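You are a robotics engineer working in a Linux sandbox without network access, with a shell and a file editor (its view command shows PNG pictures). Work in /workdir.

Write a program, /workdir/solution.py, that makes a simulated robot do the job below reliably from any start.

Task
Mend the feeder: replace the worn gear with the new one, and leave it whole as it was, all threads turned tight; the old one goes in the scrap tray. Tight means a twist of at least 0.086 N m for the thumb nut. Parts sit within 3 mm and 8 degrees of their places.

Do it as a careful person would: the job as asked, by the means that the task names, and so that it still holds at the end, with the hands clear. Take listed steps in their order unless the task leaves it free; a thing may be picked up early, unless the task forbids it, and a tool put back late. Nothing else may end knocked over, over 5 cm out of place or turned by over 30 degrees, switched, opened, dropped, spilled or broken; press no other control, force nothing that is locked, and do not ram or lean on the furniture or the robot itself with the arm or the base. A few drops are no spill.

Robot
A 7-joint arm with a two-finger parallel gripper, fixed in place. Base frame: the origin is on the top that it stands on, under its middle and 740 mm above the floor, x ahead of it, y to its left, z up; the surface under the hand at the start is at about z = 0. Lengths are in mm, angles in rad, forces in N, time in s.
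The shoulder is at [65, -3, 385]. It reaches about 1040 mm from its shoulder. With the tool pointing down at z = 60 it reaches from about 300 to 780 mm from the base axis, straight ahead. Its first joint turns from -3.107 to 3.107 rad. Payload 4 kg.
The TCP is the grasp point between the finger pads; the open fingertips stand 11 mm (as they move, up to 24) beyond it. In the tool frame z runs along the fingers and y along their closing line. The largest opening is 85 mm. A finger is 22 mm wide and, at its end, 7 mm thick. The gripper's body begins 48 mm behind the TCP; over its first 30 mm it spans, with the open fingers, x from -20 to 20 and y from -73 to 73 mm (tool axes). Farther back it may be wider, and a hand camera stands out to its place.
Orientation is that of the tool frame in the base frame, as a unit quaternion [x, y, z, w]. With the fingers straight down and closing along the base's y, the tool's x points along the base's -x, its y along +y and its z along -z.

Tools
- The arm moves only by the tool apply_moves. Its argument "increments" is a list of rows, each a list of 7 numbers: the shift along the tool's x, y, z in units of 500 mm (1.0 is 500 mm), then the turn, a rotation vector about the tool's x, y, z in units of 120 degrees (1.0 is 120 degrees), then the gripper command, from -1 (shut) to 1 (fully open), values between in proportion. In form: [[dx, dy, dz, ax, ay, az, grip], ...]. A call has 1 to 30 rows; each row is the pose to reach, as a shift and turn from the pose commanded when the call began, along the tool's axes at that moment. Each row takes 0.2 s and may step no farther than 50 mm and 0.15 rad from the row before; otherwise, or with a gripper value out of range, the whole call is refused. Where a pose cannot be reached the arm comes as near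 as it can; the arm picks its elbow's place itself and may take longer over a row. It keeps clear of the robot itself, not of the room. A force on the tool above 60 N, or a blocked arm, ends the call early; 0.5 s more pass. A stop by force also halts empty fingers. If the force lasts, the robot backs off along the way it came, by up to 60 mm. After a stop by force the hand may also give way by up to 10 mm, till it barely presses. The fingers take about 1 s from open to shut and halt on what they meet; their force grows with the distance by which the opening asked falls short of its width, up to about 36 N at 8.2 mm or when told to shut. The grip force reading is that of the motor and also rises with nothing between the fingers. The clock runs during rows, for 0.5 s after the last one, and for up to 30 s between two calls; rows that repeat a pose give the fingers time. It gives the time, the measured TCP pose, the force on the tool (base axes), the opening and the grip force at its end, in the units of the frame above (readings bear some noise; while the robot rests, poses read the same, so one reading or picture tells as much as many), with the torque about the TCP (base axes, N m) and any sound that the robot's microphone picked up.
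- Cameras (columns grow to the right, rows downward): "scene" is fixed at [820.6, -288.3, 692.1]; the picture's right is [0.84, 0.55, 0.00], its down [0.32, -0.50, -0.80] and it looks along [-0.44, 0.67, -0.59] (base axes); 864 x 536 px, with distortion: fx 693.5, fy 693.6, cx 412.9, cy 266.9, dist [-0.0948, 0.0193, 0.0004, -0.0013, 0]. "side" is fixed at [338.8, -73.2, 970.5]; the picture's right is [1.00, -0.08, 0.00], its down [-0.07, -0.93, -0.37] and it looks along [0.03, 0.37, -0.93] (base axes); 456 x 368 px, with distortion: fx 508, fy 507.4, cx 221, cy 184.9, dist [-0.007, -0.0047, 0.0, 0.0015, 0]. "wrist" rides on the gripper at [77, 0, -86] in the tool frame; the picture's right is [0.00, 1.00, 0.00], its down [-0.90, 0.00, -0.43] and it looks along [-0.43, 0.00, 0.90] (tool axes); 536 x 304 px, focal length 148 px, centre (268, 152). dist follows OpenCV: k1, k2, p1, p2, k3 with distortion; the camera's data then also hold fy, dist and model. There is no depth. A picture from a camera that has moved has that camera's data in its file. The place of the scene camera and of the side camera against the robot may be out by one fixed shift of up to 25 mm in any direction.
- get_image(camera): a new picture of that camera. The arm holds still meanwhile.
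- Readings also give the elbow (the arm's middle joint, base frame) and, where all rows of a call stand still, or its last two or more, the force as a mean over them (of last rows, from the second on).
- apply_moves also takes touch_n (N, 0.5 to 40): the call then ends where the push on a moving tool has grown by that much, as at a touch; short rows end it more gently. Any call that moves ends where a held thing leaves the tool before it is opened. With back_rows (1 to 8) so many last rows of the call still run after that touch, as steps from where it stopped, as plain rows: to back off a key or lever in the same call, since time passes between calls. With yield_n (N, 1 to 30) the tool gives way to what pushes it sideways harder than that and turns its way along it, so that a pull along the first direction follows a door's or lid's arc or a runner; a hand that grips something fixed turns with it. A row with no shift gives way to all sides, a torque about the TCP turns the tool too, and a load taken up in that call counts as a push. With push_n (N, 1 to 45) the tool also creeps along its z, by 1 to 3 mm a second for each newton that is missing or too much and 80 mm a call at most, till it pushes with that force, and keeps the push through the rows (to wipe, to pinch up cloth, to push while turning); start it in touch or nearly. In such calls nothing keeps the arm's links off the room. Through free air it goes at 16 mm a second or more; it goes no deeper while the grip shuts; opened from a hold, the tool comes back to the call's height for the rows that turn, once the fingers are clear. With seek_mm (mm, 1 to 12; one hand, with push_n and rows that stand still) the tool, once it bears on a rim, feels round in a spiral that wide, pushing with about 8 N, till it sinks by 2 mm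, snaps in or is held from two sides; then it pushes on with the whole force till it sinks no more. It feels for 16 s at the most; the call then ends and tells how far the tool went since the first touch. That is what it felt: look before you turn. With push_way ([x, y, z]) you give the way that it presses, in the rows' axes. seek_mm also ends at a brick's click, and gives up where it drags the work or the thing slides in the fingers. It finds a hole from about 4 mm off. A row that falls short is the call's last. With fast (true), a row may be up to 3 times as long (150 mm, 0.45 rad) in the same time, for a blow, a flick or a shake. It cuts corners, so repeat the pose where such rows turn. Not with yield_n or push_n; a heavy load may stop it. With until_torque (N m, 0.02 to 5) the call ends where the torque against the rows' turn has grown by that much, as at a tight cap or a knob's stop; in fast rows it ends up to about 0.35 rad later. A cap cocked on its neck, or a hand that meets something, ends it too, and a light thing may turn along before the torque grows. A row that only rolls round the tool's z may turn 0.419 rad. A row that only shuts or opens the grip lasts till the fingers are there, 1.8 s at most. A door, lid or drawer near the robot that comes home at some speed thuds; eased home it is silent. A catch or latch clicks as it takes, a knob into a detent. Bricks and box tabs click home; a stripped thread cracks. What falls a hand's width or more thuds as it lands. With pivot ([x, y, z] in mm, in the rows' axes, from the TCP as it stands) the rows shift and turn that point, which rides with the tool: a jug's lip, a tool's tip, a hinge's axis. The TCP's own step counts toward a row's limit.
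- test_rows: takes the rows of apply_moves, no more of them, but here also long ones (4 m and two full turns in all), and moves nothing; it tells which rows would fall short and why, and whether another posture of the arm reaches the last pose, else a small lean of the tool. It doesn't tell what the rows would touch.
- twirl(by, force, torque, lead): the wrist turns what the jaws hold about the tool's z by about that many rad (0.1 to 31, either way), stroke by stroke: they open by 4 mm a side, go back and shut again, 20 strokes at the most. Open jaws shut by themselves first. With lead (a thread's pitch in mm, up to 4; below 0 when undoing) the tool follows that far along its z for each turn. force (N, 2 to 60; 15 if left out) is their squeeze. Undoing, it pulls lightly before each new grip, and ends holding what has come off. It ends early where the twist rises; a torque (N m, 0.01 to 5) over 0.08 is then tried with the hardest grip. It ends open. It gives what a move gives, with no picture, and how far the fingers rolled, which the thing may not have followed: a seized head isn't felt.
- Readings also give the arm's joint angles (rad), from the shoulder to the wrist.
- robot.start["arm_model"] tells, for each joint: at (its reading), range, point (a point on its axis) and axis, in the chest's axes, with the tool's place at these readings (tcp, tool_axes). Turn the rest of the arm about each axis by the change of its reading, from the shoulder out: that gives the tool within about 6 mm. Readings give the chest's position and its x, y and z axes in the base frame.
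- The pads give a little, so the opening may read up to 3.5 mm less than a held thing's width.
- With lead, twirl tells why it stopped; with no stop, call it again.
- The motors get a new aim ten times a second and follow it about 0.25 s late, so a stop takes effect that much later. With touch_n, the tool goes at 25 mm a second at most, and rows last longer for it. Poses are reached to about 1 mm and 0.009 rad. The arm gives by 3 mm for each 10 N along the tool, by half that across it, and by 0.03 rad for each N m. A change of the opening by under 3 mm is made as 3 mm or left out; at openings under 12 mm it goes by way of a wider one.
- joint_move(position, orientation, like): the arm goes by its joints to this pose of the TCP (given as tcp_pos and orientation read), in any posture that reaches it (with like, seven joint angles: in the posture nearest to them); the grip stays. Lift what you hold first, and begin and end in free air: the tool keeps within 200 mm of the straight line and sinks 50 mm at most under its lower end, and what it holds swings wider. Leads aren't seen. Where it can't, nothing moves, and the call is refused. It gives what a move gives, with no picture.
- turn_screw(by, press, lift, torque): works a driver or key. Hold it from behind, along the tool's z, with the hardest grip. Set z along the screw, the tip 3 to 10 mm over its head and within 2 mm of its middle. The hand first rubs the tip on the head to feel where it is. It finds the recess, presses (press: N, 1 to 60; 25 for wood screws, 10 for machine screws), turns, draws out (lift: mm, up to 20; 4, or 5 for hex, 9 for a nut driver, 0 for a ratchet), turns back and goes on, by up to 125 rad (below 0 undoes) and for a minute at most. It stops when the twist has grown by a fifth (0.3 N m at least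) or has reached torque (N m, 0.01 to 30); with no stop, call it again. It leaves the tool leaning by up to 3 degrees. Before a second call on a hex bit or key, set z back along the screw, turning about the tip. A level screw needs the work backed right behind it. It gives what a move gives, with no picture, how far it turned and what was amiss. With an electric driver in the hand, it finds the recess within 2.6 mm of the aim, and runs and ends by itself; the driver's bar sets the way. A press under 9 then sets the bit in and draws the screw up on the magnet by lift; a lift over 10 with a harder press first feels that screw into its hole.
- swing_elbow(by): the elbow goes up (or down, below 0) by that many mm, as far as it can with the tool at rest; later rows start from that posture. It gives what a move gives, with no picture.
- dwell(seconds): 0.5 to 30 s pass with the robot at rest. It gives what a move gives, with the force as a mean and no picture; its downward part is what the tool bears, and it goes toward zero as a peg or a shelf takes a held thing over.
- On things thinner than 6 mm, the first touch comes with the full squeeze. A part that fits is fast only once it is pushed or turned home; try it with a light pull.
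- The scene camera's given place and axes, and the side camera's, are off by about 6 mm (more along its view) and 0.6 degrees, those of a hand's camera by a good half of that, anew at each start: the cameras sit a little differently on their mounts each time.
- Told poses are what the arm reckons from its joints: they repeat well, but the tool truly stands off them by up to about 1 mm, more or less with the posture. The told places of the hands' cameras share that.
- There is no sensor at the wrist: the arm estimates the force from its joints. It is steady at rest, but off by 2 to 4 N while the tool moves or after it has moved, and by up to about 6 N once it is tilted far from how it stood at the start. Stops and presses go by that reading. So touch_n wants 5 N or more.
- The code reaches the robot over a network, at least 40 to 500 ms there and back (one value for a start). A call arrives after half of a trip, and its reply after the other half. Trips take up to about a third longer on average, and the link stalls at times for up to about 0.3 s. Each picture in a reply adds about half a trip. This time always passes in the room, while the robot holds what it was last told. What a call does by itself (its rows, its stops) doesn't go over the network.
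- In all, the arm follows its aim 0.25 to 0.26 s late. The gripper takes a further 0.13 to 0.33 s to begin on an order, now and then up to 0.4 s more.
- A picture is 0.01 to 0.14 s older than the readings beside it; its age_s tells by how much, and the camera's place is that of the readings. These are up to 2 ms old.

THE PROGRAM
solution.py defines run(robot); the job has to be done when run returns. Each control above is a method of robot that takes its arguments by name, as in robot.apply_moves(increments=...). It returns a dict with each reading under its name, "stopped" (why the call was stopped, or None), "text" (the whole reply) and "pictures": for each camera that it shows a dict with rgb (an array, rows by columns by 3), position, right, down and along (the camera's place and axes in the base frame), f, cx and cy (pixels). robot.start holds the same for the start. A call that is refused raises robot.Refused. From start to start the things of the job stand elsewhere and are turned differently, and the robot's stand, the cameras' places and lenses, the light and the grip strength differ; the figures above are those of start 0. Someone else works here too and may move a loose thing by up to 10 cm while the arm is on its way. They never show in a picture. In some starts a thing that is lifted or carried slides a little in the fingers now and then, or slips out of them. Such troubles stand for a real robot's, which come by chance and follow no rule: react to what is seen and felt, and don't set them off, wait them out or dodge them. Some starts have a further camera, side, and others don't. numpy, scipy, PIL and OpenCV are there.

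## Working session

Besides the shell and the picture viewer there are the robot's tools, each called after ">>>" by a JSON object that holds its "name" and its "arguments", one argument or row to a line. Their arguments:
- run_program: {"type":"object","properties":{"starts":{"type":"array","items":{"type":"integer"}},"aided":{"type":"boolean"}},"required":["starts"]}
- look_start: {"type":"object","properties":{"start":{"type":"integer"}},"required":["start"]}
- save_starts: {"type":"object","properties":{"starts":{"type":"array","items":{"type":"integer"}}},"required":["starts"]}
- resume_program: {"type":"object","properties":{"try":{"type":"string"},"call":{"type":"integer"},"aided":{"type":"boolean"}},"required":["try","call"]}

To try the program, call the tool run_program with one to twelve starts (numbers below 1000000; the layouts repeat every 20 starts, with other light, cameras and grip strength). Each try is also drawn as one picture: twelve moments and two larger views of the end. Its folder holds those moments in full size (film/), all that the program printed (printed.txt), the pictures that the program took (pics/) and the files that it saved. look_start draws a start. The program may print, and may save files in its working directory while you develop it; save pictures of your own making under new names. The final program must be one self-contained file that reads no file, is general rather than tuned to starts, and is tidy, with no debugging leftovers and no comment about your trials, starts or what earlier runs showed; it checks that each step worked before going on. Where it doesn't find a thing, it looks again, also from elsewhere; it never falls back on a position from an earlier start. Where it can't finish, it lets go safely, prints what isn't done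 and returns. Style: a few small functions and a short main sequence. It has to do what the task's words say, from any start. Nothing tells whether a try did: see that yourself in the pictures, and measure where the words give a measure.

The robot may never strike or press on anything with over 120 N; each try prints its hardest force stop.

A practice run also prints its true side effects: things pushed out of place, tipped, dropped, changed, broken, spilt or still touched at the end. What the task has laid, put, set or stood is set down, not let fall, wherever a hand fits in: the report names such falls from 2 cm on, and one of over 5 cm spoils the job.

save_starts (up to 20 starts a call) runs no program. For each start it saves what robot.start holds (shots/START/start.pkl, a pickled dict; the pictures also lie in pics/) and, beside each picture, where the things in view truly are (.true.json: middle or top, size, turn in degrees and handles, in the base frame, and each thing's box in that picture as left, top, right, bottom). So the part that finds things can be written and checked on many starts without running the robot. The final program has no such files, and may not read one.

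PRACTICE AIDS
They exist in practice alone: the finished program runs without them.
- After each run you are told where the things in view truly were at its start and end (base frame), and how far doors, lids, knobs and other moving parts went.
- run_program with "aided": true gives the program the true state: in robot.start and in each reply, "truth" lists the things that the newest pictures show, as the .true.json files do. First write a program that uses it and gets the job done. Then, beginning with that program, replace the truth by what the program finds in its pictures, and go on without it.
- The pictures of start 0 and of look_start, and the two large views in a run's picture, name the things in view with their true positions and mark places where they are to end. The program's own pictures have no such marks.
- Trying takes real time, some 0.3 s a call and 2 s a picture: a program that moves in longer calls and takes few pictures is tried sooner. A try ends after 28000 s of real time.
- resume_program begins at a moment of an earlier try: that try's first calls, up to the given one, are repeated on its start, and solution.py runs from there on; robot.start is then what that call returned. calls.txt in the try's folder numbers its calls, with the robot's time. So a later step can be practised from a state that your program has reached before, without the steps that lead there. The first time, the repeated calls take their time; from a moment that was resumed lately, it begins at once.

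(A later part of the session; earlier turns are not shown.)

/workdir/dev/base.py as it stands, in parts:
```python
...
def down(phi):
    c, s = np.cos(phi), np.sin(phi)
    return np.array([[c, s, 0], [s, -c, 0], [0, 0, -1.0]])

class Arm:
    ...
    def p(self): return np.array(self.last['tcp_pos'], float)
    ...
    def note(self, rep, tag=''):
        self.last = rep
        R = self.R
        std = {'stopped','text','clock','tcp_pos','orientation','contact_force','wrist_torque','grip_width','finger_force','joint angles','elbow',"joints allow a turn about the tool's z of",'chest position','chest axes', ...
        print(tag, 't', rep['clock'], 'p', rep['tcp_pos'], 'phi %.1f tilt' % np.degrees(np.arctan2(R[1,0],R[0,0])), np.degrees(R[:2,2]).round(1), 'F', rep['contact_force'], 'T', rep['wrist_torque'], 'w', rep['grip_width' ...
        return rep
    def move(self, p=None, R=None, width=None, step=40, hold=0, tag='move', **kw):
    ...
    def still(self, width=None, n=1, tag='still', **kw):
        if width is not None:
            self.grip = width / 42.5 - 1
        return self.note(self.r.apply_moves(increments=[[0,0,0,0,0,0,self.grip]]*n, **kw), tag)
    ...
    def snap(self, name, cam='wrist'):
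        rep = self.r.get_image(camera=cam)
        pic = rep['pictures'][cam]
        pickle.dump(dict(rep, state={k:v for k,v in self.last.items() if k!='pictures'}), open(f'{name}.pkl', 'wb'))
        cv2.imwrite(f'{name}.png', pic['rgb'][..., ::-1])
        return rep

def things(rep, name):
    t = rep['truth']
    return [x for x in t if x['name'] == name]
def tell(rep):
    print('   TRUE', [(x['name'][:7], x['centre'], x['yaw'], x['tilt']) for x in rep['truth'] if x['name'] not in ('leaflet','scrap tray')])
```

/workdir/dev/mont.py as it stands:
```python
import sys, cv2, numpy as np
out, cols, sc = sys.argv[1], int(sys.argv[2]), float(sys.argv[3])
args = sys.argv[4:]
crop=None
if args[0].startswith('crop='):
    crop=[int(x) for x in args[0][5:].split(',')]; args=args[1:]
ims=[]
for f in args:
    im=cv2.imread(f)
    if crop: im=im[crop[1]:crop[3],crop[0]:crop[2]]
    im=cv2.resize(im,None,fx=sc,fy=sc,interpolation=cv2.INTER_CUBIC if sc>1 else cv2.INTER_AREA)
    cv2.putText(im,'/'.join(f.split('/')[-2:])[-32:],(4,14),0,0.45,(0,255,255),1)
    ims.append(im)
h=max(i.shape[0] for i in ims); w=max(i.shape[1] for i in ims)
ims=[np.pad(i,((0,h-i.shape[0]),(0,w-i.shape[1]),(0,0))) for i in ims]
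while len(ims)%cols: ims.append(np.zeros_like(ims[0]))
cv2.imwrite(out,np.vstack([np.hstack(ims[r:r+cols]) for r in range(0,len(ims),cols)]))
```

>>> {"name": "resume_program", "arguments": {
  "try": "006_start0",
  "call": 149,
  "aided": true
}}

```text
start 0: the program ran to its end; ended at 742 s after 31 calls; force stops 0; side effects: ex gear is still touched; picture: runs/008_start0/film.png
truly, at the start (base frame, mm): new gear middle [573.0, 242.0, 8.0], turned 66.0 degrees; cooling fan middle [460.0, 300.0, 81.0], turned 0.0 degrees; thumb nut middle [476.0, 315.0, 98.0], turned 0.0 degrees; thumb nut middle [445.0, 284.0, 98.0], turned 0.0 degrees; scrap tray top [625.0, 380.0, 4.0], turned 165.0 degrees; leaflet middle [252.0, 514.0, 133.0], turned -6.0 degrees
truly, at the end (base frame, mm): new gear middle [460.0, 300.0, 60.0], turned 66.0 degrees; cooling fan middle [529.0, 151.0, 11.0], turned 0.0 degrees; thumb nut middle [459.0, 149.0, 7.0], turned 109.0 degrees; thumb nut middle [390.0, 150.0, 9.0], turned 180.0 degrees; worn gear middle [626.0, 379.0, 12.0], turned 0.0 degrees; scrap tray top [625.0, 380.0, 4.0], turned 165.0 degrees; scrap tray middle [625.0, 380.0, 13.0], turned 165.0 degrees; leaflet middle [252.0, 514.0, 133.0], turned -6.0 degrees
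, 9.0], 180.0, 90), ('worn ge', [626.0, 379.0, 12.0], 0.0, 0)]
elbow t 718.7 p [624.1, 380.4, 80.3] phi 0.0 tilt [ 0.5 -0.1] F [2.0, -0.4, 0.0] T [-0.06, 0.28, -0.11] w 24.8 0.1 j7 -0.737  {'out of reach, approached as far as the arm can': 'row 1'}
[0.497, 1.25, -0.304, 0.789, 0.325, 1.134, -0.737]
move t 721.1 p [573.7, 242.5, 79.1] phi -0.0 tilt [-0.2 -0.1] F [-0.8, 0.7, 0.8] T [0.04, -0.05, -0.03] w 24.8 0.0 j7 -0.688  
fine t 722.5 p [572.8, 242.2, 31.4] phi 0.0 tilt [0. 0.] F [0.3, 0.1, 0.6] T [-0.09, 0.1, -0.02] w 24.8 0.0 j7 -0.698  
   TRUE [('new gea', [573.0, 242.0, 8.0], 66.0, 0), ('cooling', [529.0, 151.0, 11.0], 0.0, 0), ('thumb n', [459.0, 149.0, 7.0], 109.0, 0), ('thumb n', [390.0, 150.0, 9.0], 180.0, 90), ('worn ge', [626.0, 379.0, 12.0], 0.0, 0)]
still t 724.8 p [572.8, 242.2, 31.3] phi -0.0 tilt [0.1 0.1] F [0.3, 0.0, 0.6] T [-0.07, 0.1, -0.02] w 12.2 35.5 j7 -0.698  
move t 726.8 p [572.1, 241.8, 139.8] phi 0.0 tilt [0.  0.1] F [0.3, 0.6, 0.0] T [0.19, 0.02, -0.08] w 12.2 35.3 j7 -0.675  
move t 728.4 p [460.8, 299.7, 140.2] phi -0.1 tilt [-0.  -0.1] F [1.4, -0.6, -0.1] T [0.3, 0.34, -0.15] w 12.2 35.9 j7 -0.901  
   TRUE [('new gea', [461.0, 300.0, 116.0], 66.0, 0), ('cooling', [529.0, 151.0, 11.0], 0.0, 0), ('thumb n', [459.0, 149.0, 7.0], 109.0, 0), ('thumb n', [390.0, 150.0, 9.0], 180.0, 90), ('worn ge', [626.0, 379.0, 12.0], 0.0, 0)]
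move t 730.0 p [460.3, 300.3, 105.5] phi 0.5 tilt [-0.1 -0. ] F [0.4, 0.0, 1.7] T [0.22, 0.15, -0.06] w 12.2 36.0 j7 -0.927  
fine t 731.9 p [459.5, 299.7, 101.0] phi -0.1 tilt [-0.1  0. ] F [1.6, 0.3, 2.6] T [0.07, 0.13, -0.2] w 12.2 35.7 j7 -0.935  
fine t 732.9 p [459.5, 299.7, 100.9] phi -0.1 tilt [-0.1  0. ] F [1.6, 0.2, 2.6] T [0.09, 0.13, -0.19] w 12.2 36.0 j7 -0.935  
fine t 734.0 p [461.0, 300.5, 101.0] phi -0.1 tilt [0.3 0.3] F [0.9, -0.4, 1.3] T [0.13, 0.36, -0.06] w 12.2 35.8 j7 -0.937  
fine t 735.1 p [459.1, 299.4, 101.0] phi -0.1 tilt [ 0.1 -0.5] F [1.3, -0.4, 0.5] T [0.15, 0.2, -0.13] w 12.2 35.7 j7 -0.942  
touch t 740.9 p [459.8, 300.2, 83.3] phi 0.2 tilt [-0.5 -0.1] F [1.3, 1.9, 0.7] T [0.23, 0.27, 0.13] w 12.2 35.7 j7 -0.932 STOP stopped in row 22: the force on the tool changed by as much as was asked; the commanded pose now lies on the row's line, as far al 
   TRUE [('new gea', [460.0, 300.0, 60.0], 66.0, 1), ('cooling', [529.0, 151.0, 11.0], 0.0, 0), ('thumb n', [459.0, 149.0, 7.0], 109.0, 0), ('thumb n', [390.0, 150.0, 9.0], 180.0, 90), ('worn ge', [626.0, 379.0, 12.0], 0.0, 0)]
```

```bash
cd /workdir; R=runs/$(ls runs | tail -1); head -22 $R/printed.txt | cut -c1-230;  python3 dev/mont.py /tmp/m.png 3 4.5 crop=208,110,328,220 $R/l?.png
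```

```text
move t 696.7 p [460.3, 300.0, 83.2] phi -0.5 tilt [-0.1  0.2] F [2.8, 0.2, -0.2] T [-0.06, 0.19, -0.15] w 17.8 0.2 j7 -1.087  
still t 698.2 p [460.2, 300.4, 83.4] phi -0.5 tilt [-0.1  0.2] F [3.1, 0.6, 0.8] T [0.0, 0.19, -0.11] w 11.5 36.1 j7 -1.087  
   TRUE [('new gea', [573.0, 242.0, 8.0], 66.0, 0), ('cooling', [529.0, 151.0, 11.0], 0.0, 0), ('thumb n', [459.0, 149.0, 7.0], 109.0, 0), ('thumb n', [390.0, 150.0, 9.0], 180.0, 90), ('worn ge', [460.0, 300.0, 59.0], -1.0, 0)]
move t 701.0 p [459.9, 300.3, 88.4] phi -0.1 tilt [ 0.5 -0.1] F [3.3, 1.5, -2.6] T [0.19, 0.06, -0.27] w 11.5 35.6 j7 -1.089  
move t 703.6 p [458.4, 299.5, 105.9] phi -0.1 tilt [-0.2  0.1] F [0.2, 0.1, -0.8] T [0.1, -0.08, -0.22] w 11.5 36.5 j7 -1.061  
move t 705.9 p [460.9, 300.2, 139.9] phi -0.1 tilt [-0.2  0.1] F [0.8, 0.0, -0.9] T [0.04, 0.04, -0.27] w 11.5 35.6 j7 -1.03  
   TRUE [('new gea', [573.0, 242.0, 8.0], 66.0, 0), ('cooling', [529.0, 151.0, 11.0], 0.0, 0), ('thumb n', [459.0, 149.0, 7.0], 109.0, 0), ('thumb n', [390.0, 150.0, 9.0], 180.0, 90), ('worn ge', [461.0, 300.0, 115.0], 0.0, 0)]
move t 709.0 p [624.0, 380.6, 140.4] phi 0.3 tilt [ 0.1 -0.3] F [0.7, -1.2, 0.7] T [0.25, 0.04, -0.14] w 11.5 35.6 j7 -0.77  
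move t 711.2 p [624.9, 379.5, 44.8] phi -0.1 tilt [-0.1  0.1] F [1.6, 0.0, -0.1] T [-0.02, 0.08, -0.05] w 11.5 35.7 j7 -0.778  
touch t 713.7 p [626.1, 379.9, 36.5] phi -0.1 tilt [-0.2  0.1] F [1.7, 0.2, 1.8] T [0.16, 0.39, -0.19] w 11.5 35.8 j7 -0.775 STOP stopped in row 8: the force on the tool changed by as much as was asked; the commanded pose now lies
still t 715.3 p [626.2, 379.9, 36.4] phi -0.1 tilt [-0.2  0.1] F [1.8, 0.2, 1.4] T [0.17, 0.39, -0.18] w 24.8 0.0 j7 -0.773  
move t 716.8 p [624.2, 380.0, 80.4] phi -0.1 tilt [ 0.5 -0.1] F [1.6, -0.1, -0.5] T [0.07, 0.06, -0.16] w 24.8 0.0 j7 -0.784  
   TRUE [('new gea', [573.0, 242.0, 8.0], 66.0, 0), ('cooling', [529.0, 151.0, 11.0], 0.0, 0), ('thumb n', [459.0, 149.0, 7.0], 109.0, 0), ('thumb n', [390.0, 150.0, 9.0], 180.0, 90), ('worn ge', [626.0, 379.0, 12.0], 0.0, 0)]
elbow t 718.7 p [624.1, 380.4, 80.3] phi 0.0 tilt [ 0.5 -0.1] F [2.0, -0.4, 0.0] T [-0.06, 0.28, -0.11] w 24.8 0.1 j7 -0.737  {'out of reach, approached as far as the arm can': 'row 1'}
[0.497, 1.25, -0.304, 0.789, 0.325, 1.134, -0.737]
move t 721.1 p [573.7, 242.5, 79.1] phi -0.0 tilt [-0.2 -0.1] F [-0.8, 0.7, 0.8] T [0.04, -0.05, -0.03] w 24.8 0.0 j7 -0.688  
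fine t 722.5 p [572.8, 242.2, 31.4] phi 0.0 tilt [0. 0.] F [0.3, 0.1, 0.6] T [-0.09, 0.1, -0.02] w 24.8 0.0 j7 -0.698  
   TRUE [('new gea', [573.0, 242.0, 8.0], 66.0, 0), ('cooling', [529.0, 151.0, 11.0], 0.0, 0), ('thumb n', [459.0, 149.0, 7.0], 109.0, 0), ('thumb n', [390.0, 150.0, 9.0], 180.0, 90), ('worn ge', [626.0, 379.0, 12.0], 0.0, 0)]
still t 724.8 p [572.8, 242.2, 31.3] phi -0.0 tilt [0.1 0.1] F [0.3, 0.0, 0.6] T [-0.07, 0.1, -0.02] w 12.2 35.5 j7 -0.698  
move t 726.8 p [572.1, 241.8, 139.8] phi 0.0 tilt [0.  0.1] F [0.3, 0.6, 0.0] T [0.19, 0.02, -0.08] w 12.2 35.3 j7 -0.675  
move t 728.4 p [460.8, 299.7, 140.2] phi -0.1 tilt [-0.  -0.1] F [1.4, -0.6, -0.1] T [0.3, 0.34, -0.15] w 12.2 35.9 j7 -0.901  
   TRUE [('new gea', [461.0, 300.0, 116.0], 66.0, 0), ('cooling', [529.0, 151.0, 11.0], 0.0, 0), ('thumb n', [459.0, 149.0, 7.0], 109.0, 0), ('thumb n', [390.0, 150.0, 9.0], 180.0, 90), ('worn ge', [626.0, 379.0, 12.0], 0.0, 0)]
```

View /tmp/m.png

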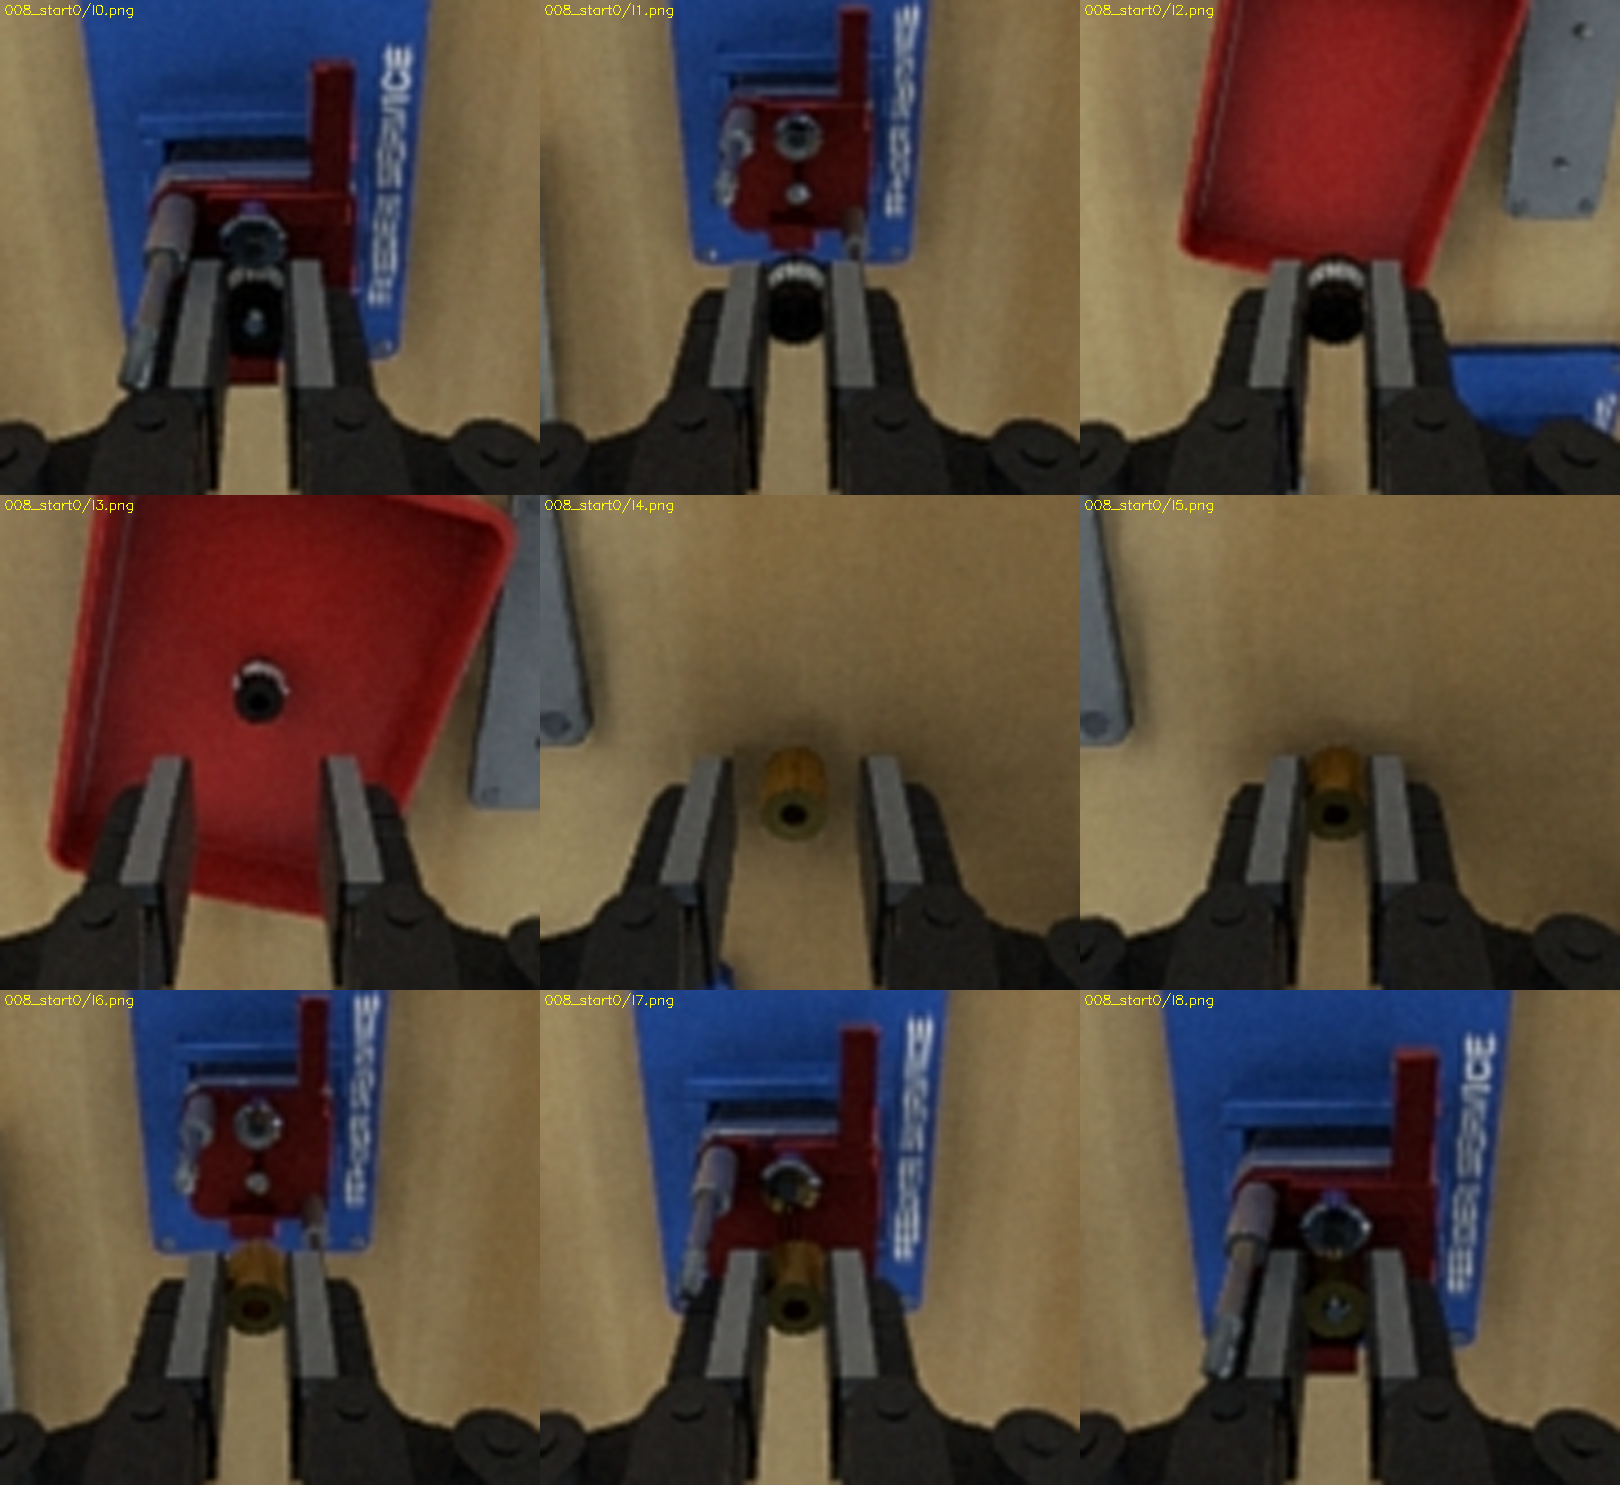

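```bash
cd /workdir && tail -2 runs/008_start0/calls.txt; cat > dev/e8.py <<'E'
def run(robot):
    A = Arm(robot); A.grip=-1
    f = np.array([460, 300, 0.]); H=-np.pi/2
    for n in (8, 15, 25):
        A.still(n=8, push_n=n, tag=f'push{n}'); 
        print([t['foot_top_z'] for t in things(robot.get_image(camera='wrist'),'new gear')])
    for dx, dy in [(0.8,0),(1.5,0),(-1.5,0),(0,1.5),(0,-2.5),(-2.5,0)]:
        q = f+[dx,dy,0]
        A.move(f+[0,0,102], down(0), step=2, tag='up')
        A.move(q+[0,0,101], down(0))
        A.move(q+[0,0,78], down(0), touch_n=6, step=1, tag=f'touch {dx} {dy}')
        if A.p[2] > 86:
            r = A.still(n=3, push_n=12, seek_mm=3, tag='seek'); print(r['text'].split('\n')[-1])
    A.still(n=8, push_n=15)
    A.still(17.5)
    A.move(f+[0,0,140], down(0), step=5); tell(A.snap('m0'))
    A.move([529,151,140], down(H), width=60)
    A.move([529,151,31.5], down(H))
    A.still(0)
    A.move([529,151,145], down(H))
    A.move(f+[0,0,145], down(H)); tell(A.snap('m1'))
    for dx, dy, da in [(0,0,0),(0.8,0,0),(1.5,0,0),(0,1.5,0),(0,0,3),(0,-2.5,0),(0,0,0)]:
        q = f+[dx,dy,0]; R = down(H+np.radians(da))
        A.move(A.p*[1,1,0]+[0,0,138], step=4, tag='up')
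        A.move(q+[0,0,136], R)
        A.move(q+[0,0,96], R, touch_n=6, step=2, tag=f'touch {dx} {dy} {da}')
        if A.p[2] > 105:
            r = A.still(n=3, push_n=12, seek_mm=3, tag='seek'); print(r['text'].split('\n')[-1])
    A.still(60)
    A.move(f+[0,0,145], down(H)); tell(A.snap('m2'))
    A.move([459,149,145], down(H), width=35)
    A.move([459,149,28.5], down(H))
    A.still(0)
    A.move([459,149,145], down(H))
    n = f+[15.5,15.5,0]
    A.move(n+[0,0,145], down(H))
    for dx, dy in [(0,0),(0.8,0),(1.5,0),(0,1.5),(0,-2.5),(0,0)]:
        q = n+[dx,dy,0]
        A.move(A.p*[1,1,0]+[0,0,135], step=4, tag='up')
        A.move(q+[0,0,133], down(H))
        A.move(q+[0,0,115], down(H), touch_n=6, step=1, tag=f'touch {dx} {dy}')
    tell(A.snap('m3'))
E
cat dev/base.py dev/e8.py > solution.py
```

```text
179 740.9 s apply_moves
180 741.3 s get_image
```

>>> {"name": "resume_program", "arguments": {
  "try": "008_start0",
  "call": 179,
  "aided": true
}}

```text
start 0: the program ran to its end; ended at 980 s after 90 calls; force stops 0; side effects: ex nut0 is still touched; picture: runs/009_start0/film.png
truly, at the start (base frame, mm): new gear middle [573.0, 242.0, 8.0], turned 66.0 degrees; cooling fan middle [460.0, 300.0, 81.0], turned 0.0 degrees; thumb nut middle [476.0, 315.0, 98.0], turned 0.0 degrees; thumb nut middle [445.0, 284.0, 98.0], turned 0.0 degrees; scrap tray top [625.0, 380.0, 4.0], turned 165.0 degrees; leaflet middle [252.0, 514.0, 133.0], turned -6.0 degrees
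truly, at the end (base frame, mm): new gear middle [460.0, 300.0, 59.0], turned 46.0 degrees; cooling fan middle [460.0, 300.0, 81.0], turned 0.0 degrees; thumb nut middle [476.0, 315.0, 102.0], turned 109.0 degrees; thumb nut middle [390.0, 150.0, 9.0], turned 180.0 degrees; worn gear middle [626.0, 379.0, 12.0], turned 0.0 degrees; scrap tray top [625.0, 380.0, 4.0], turned 165.0 degrees; scrap tray middle [625.0, 380.0, 13.0], turned 165.0 degrees; leaflet middle [252.0, 514.0, 133.0], turned -6.0 degrees
1, 2.1] T [0.02, 0.07, 0.02] w 17.1 34.8 j7 -1.984 STOP stopped in row 12: the force on the tool changed by as much as was asked; the commanded pose now lies on the row's line, as far al 
up t 959.5 p [476.3, 315.3, 135.2] phi -90.2 tilt [0.1 0.1] F [0.9, -1.1, -1.1] T [0.37, 0.15, -0.01] w 17.1 36.2 j7 -1.986  
move t 960.6 p [477.4, 315.8, 132.7] phi -89.7 tilt [0.1 0.1] F [0.3, -1.3, 0.3] T [0.27, -0.07, -0.01] w 17.1 36.3 j7 -1.979  
touch 1.5 0 t 963.0 p [476.7, 315.4, 129.6] phi -89.7 tilt [0.1 0.1] F [0.3, -1.3, 1.0] T [0.19, 0.1, -0.07] w 17.1 36.1 j7 -1.977 STOP stopped in row 7: the force on the tool changed by as much as was asked; the commanded pose now lies on the row's line, as far alo 
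up t 964.3 p [477.2, 315.6, 134.7] phi -89.7 tilt [0.1 0.1] F [0.0, -0.9, -0.8] T [0.32, 0.08, -0.07] w 17.1 35.5 j7 -1.979  
move t 965.3 p [475.1, 317.0, 133.9] phi -90.2 tilt [0.1 0.1] F [0.6, -1.6, 0.4] T [0.29, 0.07, 0.02] w 17.1 35.9 j7 -1.99  
touch 0 1.5 t 967.7 p [475.8, 316.5, 130.0] phi -90.2 tilt [0.1 0.1] F [0.7, -1.2, 1.6] T [0.24, -0.02, 0.08] w 17.1 35.6 j7 -1.986 STOP stopped in row 8: the force on the tool changed by as much as was asked; the commanded pose now lies on the row's line, as far alo 
up t 969.0 p [475.8, 316.9, 135.0] phi -90.2 tilt [-0.2 -0.1] F [0.7, 0.3, 0.0] T [0.05, 0.13, -0.18] w 17.1 35.8 j7 -1.99  
move t 970.1 p [474.7, 312.7, 133.0] phi -90.2 tilt [0.1 0.2] F [1.2, 0.9, 0.7] T [0.13, 0.18, 0.04] w 17.1 35.7 j7 -1.981  
touch 0 -2.5 t 973.4 p [475.8, 315.1, 125.1] phi -90.2 tilt [0.2 0.3] F [1.7, 3.3, 2.7] T [0.05, 0.1, -0.02] w 17.1 35.6 j7 -1.977 STOP stopped in row 12: the force on the tool changed by as much as was asked; the commanded pose now lies on the row's line, as far al 
up t 974.9 p [474.9, 313.0, 134.4] phi -90.3 tilt [0.1 0.1] F [0.5, 0.1, -1.2] T [0.12, -0.15, -0.09] w 17.1 35.5 j7 -1.983  
move t 975.9 p [475.6, 315.9, 133.7] phi -89.7 tilt [0.1 0.1] F [0.5, -0.5, 0.6] T [0.18, 0.38, -0.12] w 17.1 36.0 j7 -1.979  
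touch 0 0 t 979.3 p [476.0, 315.4, 125.4] phi -89.8 tilt [-0.2 -0.2] F [0.9, -0.7, 2.0] T [0.16, 0.08, -0.02] w 17.1 35.9 j7 -1.976 STOP stopped in row 12: the force on the tool changed by as much as was asked; the commanded pose now lies on the row's line, as far al 
   TRUE [('new gea', [460.0, 300.0, 59.0], 46.0, 0), ('cooling', [460.0, 300.0, 81.0], 0.0, 0), ('thumb n', [476.0, 315.0, 102.0], 109.0, 0), ('thumb n', [390.0, 150.0, 9.0], 180.0, 90), ('worn ge', [626.0, 379.0, 12.0], 0.0, 0)]
```

```bash
cd /workdir; R=runs/$(ls runs | tail -1); grep -v '^move\|^up' $R/printed.txt | sed 's/stopped in row \([0-9]*\): the force on the tool changed.*/touch \1/; s/ T \[[^]]*\]//' | cut -c1-330
```

```text
push8 t 743.5 p [460.0, 300.6, 82.6] phi 0.3 tilt [-0.6 -0.2] F [0.4, -0.6, 7.8] w 11.5 35.1 j7 -0.929  
[[52.0, 67.0]]
push15 t 746.4 p [460.2, 300.5, 81.7] phi 0.3 tilt [-0.3 -0.1] F [-2.6, -1.9, 15.8] w 11.5 35.5 j7 -0.93  
[[51.0, 66.0]]
push25 t 749.4 p [460.9, 300.5, 78.2] phi 0.5 tilt [-0.1 -0.5] F [-2.4, -1.8, 26.5] w 11.5 35.8 j7 -0.935  
[[51.0, 66.0]]
touch 0.8 0 t 759.5 p [461.0, 300.4, 83.4] phi -0.1 tilt [-0.  -0.1] F [0.6, 0.3, 1.9] w 11.5 35.3 j7 -0.934 STOP touch 21
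touch 1.5 0 t 766.8 p [461.0, 300.6, 92.8] phi -0.1 tilt [-0.  -0.1] F [0.7, 0.5, 1.3] w 11.5 35.4 j7 -0.927 STOP touch 12
seek t 769.9 p [460.8, 300.4, 77.6] phi 1.0 tilt [-0.2 -0. ] F [-0.2, 1.0, 2.0] w 11.5 35.6 j7 -0.911 STOP stopped in row 3: it sank and bears again, or is held from two sides; the commanded pose is now the measured one {'the tool went since the first touch': [0.0, -0.1, -5.4]}
stopped in row 3: it sank and bears again, or is held from two sides; the commanded pose is now the measured one
touch -1.5 0 t 777.2 p [458.1, 299.7, 94.6] phi -0.0 tilt [0.2 0.2] F [0.4, 0.2, 2.7] w 11.5 35.9 j7 -0.922 STOP touch 10
seek t 780.9 p [460.6, 300.8, 77.6] phi 0.6 tilt [-0.5 -0.7] F [0.8, 0.0, 2.3] w 11.5 35.6 j7 -0.911 STOP stopped in row 3: it sank and bears again, or is held from two sides; the commanded pose is now the measured one {'the tool went since the first touch': [2.4, 0.9, -17.0]}
stopped in row 3: it sank and bears again, or is held from two sides; the commanded pose is now the measured one
touch 0 1.5 t 790.4 p [460.5, 301.0, 83.1] phi -0.1 tilt [ 0. -0.] F [0.8, -1.6, 1.4] w 11.5 36.0 j7 -0.915 STOP touch 20
touch 0 -2.5 t 797.4 p [460.3, 296.8, 94.6] phi -0.1 tilt [-0.1  0. ] F [0.2, 0.8, 2.4] w 11.5 36.1 j7 -0.901 STOP touch 10
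seek t 804.4 p [460.7, 300.1, 76.9] phi 0.7 tilt [-1.1 -0. ] F [0.1, 0.2, 2.8] w 11.5 35.9 j7 -0.878 STOP stopped in row 3: it sank and bears again, or is held from two sides; the commanded pose is now the measured one {'the tool went since the first touch': [0.1, 3.3, -17.5]}
stopped in row 3: it sank and bears again, or is held from two sides; the commanded pose is now the measured one
touch -2.5 0 t 812.0 p [456.9, 300.4, 94.1] phi -0.2 tilt [ 0.2 -0.3] F [-0.2, -0.5, 1.1] w 11.5 36.3 j7 -0.909 STOP touch 11
seek t 818.3 p [460.4, 300.5, 76.8] phi 0.9 tilt [-0.9 -1. ] F [1.2, -0.2, 3.2] w 11.5 36.0 j7 -0.881 STOP stopped in row 3: it sank and bears again, or is held from two sides; the commanded pose is now the measured one {'the tool went since the first touch': [3.5, 0.2, -17.0]}
stopped in row 3: it sank and bears again, or is held from two sides; the commanded pose is now the measured one
still t 820.8 p [460.4, 300.7, 76.8] phi 0.8 tilt [-0.9 -0.9] F [-2.5, -3.1, 14.6] w 11.5 36.1 j7 -0.881  
still t 822.7 p [460.4, 300.9, 76.9] phi 0.9 tilt [-0.9 -1. ] F [0.9, 0.4, 2.5] w 17.5 0.1 j7 -0.88  
   TRUE [('new gea', [460.0, 300.0, 59.0], 46.0, 0), ('cooling', [529.0, 151.0, 11.0], 0.0, 0), ('thumb n', [459.0, 149.0, 7.0], 109.0, 0), ('thumb n', [390.0, 150.0, 9.0], 180.0, 90), ('worn ge', [626.0, 379.0, 12.0], 0.0, 0)]
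still t 833.6 p [528.8, 151.3, 31.3] phi -89.9 tilt [ 0.1 -0.1] F [-0.6, -1.2, 2.5] w 39.9 34.5 j7 -1.721  
   TRUE [('new gea', [460.0, 300.0, 59.0], 46.0, 0), ('cooling', [459.0, 300.0, 124.0], 0.0, 1), ('thumb n', [459.0, 149.0, 7.0], 109.0, 0), ('thumb n', [390.0, 150.0, 9.0], 180.0, 90), ('worn ge', [626.0, 379.0, 12.0], 0.0, 0)]
touch 0 0 0 t 844.9 p [460.6, 299.7, 101.4] phi -89.9 tilt [ 0. -0.] F [-0.3, 0.0, 2.3] w 39.9 34.3 j7 -2.04 STOP touch 21
touch 0.8 0 0 t 853.8 p [461.0, 300.1, 101.6] phi -89.8 tilt [-0.2 -0. ] F [0.5, 0.0, 2.8] w 39.9 34.7 j7 -2.033 STOP touch 20
touch 1.5 0 0 t 860.6 p [461.1, 300.4, 121.2] phi -89.8 tilt [-0.2 -0. ] F [-0.4, 0.0, 1.7] w 39.9 34.8 j7 -2.035 STOP touch 10
seek t 879.3 p [460.0, 299.9, 101.5] phi -90.8 tilt [ 0.8 -0.2] F [8.0, -0.4, 6.6] w 39.9 34.6 j7 -2.03  {'the tool went since the first touch': [-1.2, -0.3, 0.1]}
chest axes: [[1.0, 0.0, 0.0001], [0.0, 1.0, 0.0001], [-0.0001, -0.0001, 1.0]]
touch 0 1.5 0 t 885.0 p [461.3, 300.9, 131.7] phi -90.0 tilt [0.  0.2] F [0.3, -0.2, 0.4] w 39.9 34.4 j7 -2.018 STOP touch 5
seek t 890.4 p [460.0, 299.7, 101.2] phi -89.7 tilt [ 0.3 -0.2] F [1.3, -0.5, 1.6] w 39.9 34.5 j7 -2.004 STOP stopped in row 3: it sank and bears again, or is held from two sides; the commanded pose is now the measured one {'the tool went since the first touch': [-1.3, -1.2, -30.4]}
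stopped in row 3: it sank and bears again, or is held from two sides; the commanded pose is now the measured one
touch 0 0 3 t 896.4 p [460.4, 299.9, 131.5] phi -86.9 tilt [-0.1  0.4] F [-0.3, -0.3, 2.1] w 39.9 34.9 j7 -1.96 STOP touch 5
seek t 910.9 p [460.6, 300.2, 101.1] phi -88.5 tilt [-0.1  0.1] F [-0.6, -0.8, 3.2] w 39.9 35.1 j7 -1.965 STOP stopped in row 3: it sank and bears again, or is held from two sides; the commanded pose is now the measured one {'the tool went since the first touch': [0.2, 0.4, -30.3]}
stopped in row 3: it sank and bears again, or is held from two sides; the commanded pose is now the measured one
touch 0 -2.5 0 t 916.7 p [461.1, 297.4, 132.1] phi -90.0 tilt [-0.1  0.1] F [0.4, -0.1, 1.7] w 39.9 34.5 j7 -1.988 STOP touch 5
seek t 922.1 p [460.7, 299.6, 100.9] phi -90.0 tilt [-0.3  0.5] F [0.1, -0.1, 2.3] w 39.9 34.8 j7 -1.969 STOP stopped in row 3: it sank and bears again, or is held from two sides; the commanded pose is now the measured one {'the tool went since the first touch': [-0.3, 1.7, -31.1]}
stopped in row 3: it sank and bears again, or is held from two sides; the commanded pose is now the measured one
touch 0 0 0 t 931.1 p [460.1, 300.3, 100.8] phi -90.0 tilt [0.2 0. ] F [1.4, -0.3, 1.7] w 39.9 34.9 j7 -1.976 STOP touch 21
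still t 932.6 p [460.1, 300.3, 100.8] phi -90.0 tilt [0.2 0. ] F [1.1, -0.5, 0.9] w 59.8 0.0 j7 -1.974  
   TRUE [('new gea', [460.0, 300.0, 59.0], 46.0, 0), ('cooling', [460.0, 300.0, 81.0], 0.0, 0), ('thumb n', [459.0, 149.0, 7.0], 109.0, 0), ('thumb n', [390.0, 150.0, 9.0], 180.0, 90), ('worn ge', [626.0, 379.0, 12.0], 0.0, 0)]
still t 940.8 p [459.6, 149.0, 29.5] phi -90.0 tilt [ 0.  -0.2] F [1.0, -0.7, 0.1] w 17.1 35.2 j7 -1.611  
touch 0 0 t 952.2 p [476.2, 315.5, 124.8] phi -89.7 tilt [-0.2 -0. ] F [-0.3, 0.3, 0.8] w 17.1 35.7 j7 -1.977 STOP touch 12
touch 0.8 0 t 958.1 p [476.0, 315.3, 125.2] phi -90.2 tilt [-0.1 -0.1] F [0.8, -0.1, 2.1] w 17.1 34.8 j7 -1.984 STOP touch 12
touch 1.5 0 t 963.0 p [476.7, 315.4, 129.6] phi -89.7 tilt [0.1 0.1] F [0.3, -1.3, 1.0] w 17.1 36.1 j7 -1.977 STOP touch 7
touch 0 1.5 t 967.7 p [475.8, 316.5, 130.0] phi -90.2 tilt [0.1 0.1] F [0.7, -1.2, 1.6] w 17.1 35.6 j7 -1.986 STOP touch 8
touch 0 -2.5 t 973.4 p [475.8, 315.1, 125.1] phi -90.2 tilt [0.2 0.3] F [1.7, 3.3, 2.7] w 17.1 35.6 j7 -1.977 STOP touch 12
touch 0 0 t 979.3 p [476.0, 315.4, 125.4] phi -89.8 tilt [-0.2 -0.2] F [0.9, -0.7, 2.0] w 17.1 35.9 j7 -1.976 STOP touch 12
   TRUE [('new gea', [460.0, 300.0, 59.0], 46.0, 0), ('cooling', [460.0, 300.0, 81.0], 0.0, 0), ('thumb n', [476.0, 315.0, 102.0], 109.0, 0), ('thumb n', [390.0, 150.0, 9.0], 180.0, 90), ('worn ge', [626.0, 379.0, 12.0], 0.0, 0)]
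```

```bash
cd /workdir && tail -2 runs/009_start0/calls.txt; cat > dev/e9.py <<'E'
def run(robot):
    A = Arm(robot); A.grip=-1
    for i in range(6):
        rep = A.note(robot.twirl(by=31.0, lead=0.7, torque=0.15), 'twirl'); print(rep['stopped'], rep['joint angles'])
        tell(A.snap(f'd{i}'))
        if rep['stopped']: break
    print(rep['text'])
    rep = A.note(robot.twirl(by=1.0, lead=0.7, torque=0.15), 'twirl'); print(rep['stopped'])
    tell(A.snap(f'e'))
    A.still(0)
    A.note(robot.dwell(seconds=2), 'dwell')
    for i in range(6):
        A.note(robot.apply_moves(increments=[[0,0,0,0,0,0.03/2.094,-1]]*4), 'twist')
        print([t['yaw'] for t in things(robot.get_image(camera='wrist'),'thumb nut')])
E
cat dev/base.py dev/e9.py > solution.py
```

```text
268 979.3 s apply_moves
269 979.6 s get_image
```

>>> {"name": "resume_program", "arguments": {
  "try": "009_start0",
  "call": 268,
  "aided": true
}}

```text
start 0: the program ran to its end; ended at 1026 s after 18 calls; force stops 0; side effects: none; picture: runs/010_start0/film.png
truly, at the start (base frame, mm): new gear middle [573.0, 242.0, 8.0], turned 66.0 degrees; cooling fan middle [460.0, 300.0, 81.0], turned 0.0 degrees; thumb nut middle [476.0, 315.0, 98.0], turned 0.0 degrees; thumb nut middle [445.0, 284.0, 98.0], turned 0.0 degrees; scrap tray top [625.0, 380.0, 4.0], turned 165.0 degrees; leaflet middle [252.0, 514.0, 133.0], turned -6.0 degrees
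truly, at the end (base frame, mm): new gear middle [460.0, 300.0, 59.0], turned 46.0 degrees; cooling fan middle [636.0, 171.0, 11.0], turned -9.0 degrees; thumb nut middle [459.0, 149.0, 7.0], turned 109.0 degrees; thumb nut middle [390.0, 150.0, 9.0], turned 180.0 degrees; worn gear middle [626.0, 379.0, 12.0], turned 0.0 degrees; scrap tray top [625.0, 380.0, 4.0], turned 165.0 degrees; scrap tray middle [625.0, 380.0, 13.0], turned 165.0 degrees; leaflet middle [252.0, 514.0, 133.0], turned -6.0 degrees
[0.04, 0.05, 0.03] w 0.0 29.0 j7 -1.967 STOP the jaws are shut, and hold nothing {'fingers rolled': 0.0, 'strokes': 0}
the jaws are shut, and hold nothing [0.829, 0.859, 0.291, 1.546, -0.3, 0.78, -1.967]
   TRUE [('new gea', [460.0, 300.0, 59.0], 46.0, 0), ('cooling', [636.0, 171.0, 11.0], -9.0, 0), ('thumb n', [459.0, 149.0, 7.0], 109.0, 0), ('thumb n', [390.0, 150.0, 9.0], 180.0, 90), ('worn ge', [626.0, 379.0, 12.0], 0.0, 0)]
clock: 1004.6
tcp_pos: [482.2, 323.5, 124.7]
orientation: [0.715, -0.699, 0.005, 0.0]
contact_force: [0.9, 0.3, 1.0]
mean force: [1.63, 0.14, 1.44]
wrist_torque: [0.04, 0.05, 0.03]
grip_width: 0.0
finger_force: 29.0
joint angles: [0.829, 0.859, 0.291, 1.546, -0.3, 0.78, -1.967]
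elbow: [279.9, 232.1, 657.8]
chest position: [0.0, -0.0, 384.8]
chest axes: [[1.0, 0.0, 0.0], [0.0, 1.0, 0.0], [0.0, 0.0, 1.0]]
fingers rolled: 0.0
strokes: 0
stopped: the jaws are shut, and hold nothing
twirl t 1007.5 p [482.3, 323.5, 124.7] phi -88.7 tilt [ 0.4 -0.4] F [0.5, 0.3, 1.0] T [0.05, 0.07, 0.03] w 0.0 28.7 j7 -1.967 STOP the jaws are shut, and hold nothing {'fingers rolled': 0.0, 'strokes': 0}
the jaws are shut, and hold nothing
   TRUE [('new gea', [460.0, 300.0, 59.0], 46.0, 0), ('cooling', [636.0, 171.0, 11.0], -9.0, 0), ('thumb n', [459.0, 149.0, 7.0], 109.0, 0), ('thumb n', [390.0, 150.0, 9.0], 180.0, 90), ('worn ge', [626.0, 379.0, 12.0], 0.0, 0)]
still t 1009.3 p [482.3, 323.5, 124.6] phi -88.7 tilt [ 0.4 -0.4] F [0.4, 0.4, 0.7] T [0.05, 0.06, 0.02] w 0.0 29.0 j7 -1.967  
dwell t 1012.1 p [482.3, 323.5, 124.6] phi -88.7 tilt [ 0.4 -0.4] F [0.3, 0.4, 0.7] T [0.05, 0.06, 0.02] w 0.0 29.3 j7 -1.967  
twist t 1013.8 p [482.4, 323.5, 124.7] phi -90.5 tilt [ 0.4 -0.4] F [0.0, 0.7, 0.9] T [0.21, -0.05, -0.17] w 0.0 28.7 j7 -1.99  
[109.0, 180.0]
twist t 1016.0 p [482.8, 323.3, 124.3] phi -92.2 tilt [ 0.4 -0.4] F [0.8, 0.5, 2.1] T [0.1, 0.0, 0.0] w 0.0 28.6 j7 -2.012  
[109.0, 180.0]
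twist t 1018.2 p [482.9, 323.0, 124.4] phi -93.9 tilt [ 0.5 -0.5] F [0.6, 0.5, 0.9] T [0.02, 0.1, 0.09] w 0.0 28.8 j7 -2.037  
[109.0, 180.0]
twist t 1020.4 p [482.3, 323.5, 125.2] phi -95.7 tilt [ 0.5 -0.5] F [0.6, -0.2, 2.4] T [0.06, 0.08, -0.17] w 0.0 29.3 j7 -2.065  
[109.0, 180.0]
twist t 1022.6 p [482.7, 323.4, 125.1] phi -97.5 tilt [ 0.4 -0.6] F [0.4, 0.0, 2.8] T [0.09, 0.08, -0.21] w 0.0 28.5 j7 -2.089  
[109.0, 180.0]
twist t 1024.8 p [482.9, 323.1, 124.9] phi -99.1 tilt [ 0.4 -0.6] F [0.6, 0.2, 2.9] T [-0.1, 0.08, 0.08] w 0.0 28.7 j7 -2.112  
[109.0, 180.0]
```

```bash
cd /workdir; R=runs/$(ls runs | tail -1); head -c 2200 $R/printed.txt | cut -c1-330
```

```text
twirl t 1004.6 p [482.2, 323.5, 124.7] phi -88.7 tilt [ 0.4 -0.4] F [0.9, 0.3, 1.0] T [0.04, 0.05, 0.03] w 0.0 29.0 j7 -1.967 STOP the jaws are shut, and hold nothing {'fingers rolled': 0.0, 'strokes': 0}
the jaws are shut, and hold nothing [0.829, 0.859, 0.291, 1.546, -0.3, 0.78, -1.967]
   TRUE [('new gea', [460.0, 300.0, 59.0], 46.0, 0), ('cooling', [636.0, 171.0, 11.0], -9.0, 0), ('thumb n', [459.0, 149.0, 7.0], 109.0, 0), ('thumb n', [390.0, 150.0, 9.0], 180.0, 90), ('worn ge', [626.0, 379.0, 12.0], 0.0, 0)]
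clock: 1004.6
tcp_pos: [482.2, 323.5, 124.7]
orientation: [0.715, -0.699, 0.005, 0.0]
contact_force: [0.9, 0.3, 1.0]
mean force: [1.63, 0.14, 1.44]
wrist_torque: [0.04, 0.05, 0.03]
grip_width: 0.0
finger_force: 29.0
joint angles: [0.829, 0.859, 0.291, 1.546, -0.3, 0.78, -1.967]
elbow: [279.9, 232.1, 657.8]
chest position: [0.0, -0.0, 384.8]
chest axes: [[1.0, 0.0, 0.0], [0.0, 1.0, 0.0], [0.0, 0.0, 1.0]]
fingers rolled: 0.0
strokes: 0
stopped: the jaws are shut, and hold nothing
twirl t 1007.5 p [482.3, 323.5, 124.7] phi -88.7 tilt [ 0.4 -0.4] F [0.5, 0.3, 1.0] T [0.05, 0.07, 0.03] w 0.0 28.7 j7 -1.967 STOP the jaws are shut, and hold nothing {'fingers rolled': 0.0, 'strokes': 0}
the jaws are shut, and hold nothing
   TRUE [('new gea', [460.0, 300.0, 59.0], 46.0, 0), ('cooling', [636.0, 171.0, 11.0], -9.0, 0), ('thumb n', [459.0, 149.0, 7.0], 109.0, 0), ('thumb n', [390.0, 150.0, 9.0], 180.0, 90), ('worn ge', [626.0, 379.0, 12.0], 0.0, 0)]
still t 1009.3 p [482.3, 323.5, 124.6] phi -88.7 tilt [ 0.4 -0.4] F [0.4, 0.4, 0.7] T [0.05, 0.06, 0.02] w 0.0 29.0 j7 -1.967  
dwell t 1012.1 p [482.3, 323.5, 124.6] phi -88.7 tilt [ 0.4 -0.4] F [0.3, 0.4, 0.7] T [0.05, 0.06, 0.02] w 0.0 29.3 j7 -1.967  
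twist t 1013.8 p [482.4, 323.5, 124.7] phi -90.5 tilt [ 0.4 -0.4] F [0.0, 0.7, 0.9] T [0.21, -0.05, -0.17] w 0.0 28.7 j7 -1.99  
[109.0, 180.0]
twist t 1016.0 p [482.8, 323.3, 124.3] phi -92.2 tilt [ 0.4 -0.4] F [0.8, 0.5, 2.1] T [0.1, 0.0, 0.0] w 0.0 28.6 j7 -2.012  
[109.0, 180.0]
twist t 1018.2 p [482.9, 323.0, 124.4] phi -93.9 tilt [ 0.5 -0.5] F [0.6, 0.5, 0.9] T [0.02, 0.1, 0.09] w 0.0 28.8 j7 -2.037  
[109.0, 180.0]
twist t 1020.4 p [482.3, 323.5, 125.2] phi -95
```

```bash
cd /workdir && cat > dev/vis0.py <<'E'
import numpy as np, cv2, pickle
from scipy.spatial.transform import Rotation as Rot
from scipy.optimize import least_squares
np.set_printoptions(precision=2, suppress=True, linewidth=200)
class View:
    def __init__(s, pic, mount=np.zeros(6)):
        s.pic=pic; s.rgb=pic['rgb'].astype(np.float32)
        R=Rot.from_matrix(np.column_stack([pic['right'],pic['down'],pic['along']])).as_matrix()
        s.p=np.asarray(pic['position'])+R@mount[:3]; s.R=R@Rot.from_rotvec(mount[3:]).as_matrix()
        s.f=pic['f']; s.c=np.array([pic['cx'],pic['cy']])-0.5
    def project(s,P):
        q=(np.asarray(P,float)-s.p)@s.R
        return q[...,:2]/q[...,2:]*s.f+s.c
    def hit(s,uv,z):
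        d=s.R@np.r_[(np.asarray(uv)-s.c)/s.f,1]
        return s.p+d*(z-s.p[2])/d[2]
    def plan(s,c,half,res):
        a=np.arange(-half,half+res/2,res); X,Y=np.meshgrid(a,-a)
        uv=s.project(np.dstack([X+c[0],Y+c[1],0*X+c[2]])).astype(np.float32)
        return cv2.remap(s.rgb,uv[...,0],uv[...,1],cv2.INTER_CUBIC)
def load(f): return pickle.load(open(f,'rb'))['pictures']['wrist']
def blob(v,P,r,fn,res=0.2):
    c=np.array(P,float)
    for it in range(4):
        half=r+2.5
        g=fn(v.plan(c,half,res)); a=np.arange(-half,half+res/2,res); X,Y=np.meshgrid(a,-a); D=np.hypot(X,Y)
        hi=np.median(g[D<r*.6]); lo=np.median(g[(D>r+1.2)&(D<half)])
        w=np.clip(((g-lo)/(hi-lo)-.3)/.4,0,1)*(D<half)
        c[:2]+=[(w*X).sum()/w.sum(),(w*Y).sum()/w.sum()]
    return c, np.sqrt(w.sum()*res*res/np.pi)
E
cat > /tmp/c.py <<'E'
import sys; sys.path.insert(0,'/workdir/dev')
from vis0 import *
fs=[f'runs/003_start0/c{i}.pkl' for i in range(5)]+['runs/002_start0/a%d.pkl'%i for i in (1,2,3,4,5)]+['runs/005_start0/e%d.pkl'%i for i in (2,4,5)]
pics=[load(f) for f in fs]
mount=np.zeros(6); hub=np.array([460,300,91.]); 
for rnd in range(3):
    obs=[]
    for p in pics:
        v=View(p,mount); c,r=blob(v,hub,6.5,lambda x:x.mean(2)); obs.append(v.project(c))
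        if rnd!=1: print(c,round(r,2),v.p)
    def res(x):
        return np.concatenate([(View(p,x[:6]).hit(o,x[8])[:2]-x[6:8])/0.2 for p,o in zip(pics,obs)]+[x[:3]/3,x[3:6]/0.006,[(x[8]-91)/.5]])
    s=least_squares(res,np.r_[mount,hub]); mount=s.x[:6]; hub=s.x[6:]
    print('mount',mount[:3],np.degrees(mount[3:]),'hub',hub, 'sd',np.sqrt(np.diag(np.linalg.inv(s.jac.T@s.jac))))
np.save('/tmp/mount0.npy',mount)
ims=[View(pics[i],mount).plan([460,300,z],70,.3) for i in (0,1,2,3) for z in (4,)]+[View(pics[i],mount).plan([460,300,z],35,.15) for i in (0,1,2,3) for z in (105,)]
ims=[i[:467,:467] for i in ims]
cv2.imwrite('/tmp/m.png',np.vstack([np.hstack(ims[:4]),np.hstack(ims[4:])])[...,::-1])
E
python3 /tmp/c.py
```

```text
[463.22 299.53  91.  ] 7.32 [445.4 260.6 225.9]
[462.89 302.6   91.  ] 7.27 [487.5 267.1 226.3]
[460.23 303.21  91.  ] 7.25 [501.8 306.9 226.3]
[457.8  301.48  91.  ] 7.27 [474.4 340.5 225.5]
[458.24 298.66  91.  ] 7.28 [433.4 333.3 226.2]
[460.39 297.64  91.  ] 7.35 [382.5 299.3 284.9]
[460.39 297.85  91.  ] 7.26 [382.  299.2 220.6]
[460.82 297.47  91.  ] 7.23 [442.2 299.4 220.4]
[463.09 299.52  91.  ] 7.25 [458.1 220.9 219.5]
[463.28 299.52  91.  ] 7.27 [457.6 231.6 219.9]
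[463.65 300.71  91.  ] 7.25 [460.3 271.1 221.1]
[463.72 300.73  91.  ] 7.26 [461.1 272.3 210. ]
[463.04 300.05  91.  ] 7.25 [460.6 222.  187.3]
mount [ 2.85 -0.15 -1.57] [-0.17 -0.03  0.44] hub [460.63 300.46  90.99] sd [0.37 0.43 0.55 0.   0.   0.   0.07 0.06 0.49]
mount [ 2.85 -0.15 -1.58] [-0.16 -0.03  0.43] hub [460.63 300.46  90.99] sd [0.37 0.43 0.55 0.   0.   0.   0.07 0.06 0.49]
[460.52 300.57  90.99] 7.39 [442.45 260.84 227.27]
[460.67 300.75  90.99] 7.34 [485.85 264.63 227.65]
[460.71 300.35  90.99] 7.32 [503.09 304.24 227.67]
[460.53 300.46  90.99] 7.35 [477.36 340.3  226.86]
[460.48 300.49  90.99] 7.35 [435.07 335.75 227.56]
[460.75 300.47  90.99] 7.39 [381.67 302.14 286.27]
[460.88 300.48  90.99] 7.33 [381.17 302.04 221.97]
[460.56 300.53  90.99] 7.31 [441.38 302.25 221.77]
[460.51 300.07  90.99] 7.32 [455.24 220.12 220.87]
[460.62 299.9   90.99] 7.35 [454.74 230.82 221.27]
[460.68 300.57  90.99] 7.33 [457.45 270.27 222.45]
[460.77 300.59  90.99] 7.34 [458.26 271.48 211.38]
[460.52 300.78  90.99] 7.36 [457.76 221.17 188.67]
mount [ 2.85 -0.15 -1.58] [-0.17 -0.03  0.43] hub [460.63 300.46  90.99] sd [0.37 0.43 0.55 0.   0.   0.   0.07 0.06 0.49][ WARN:0@1.043] global loadsave.cpp:1063 imwrite_ Unsupported depth image for selected encoder is fallbacked to CV_8U.
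```

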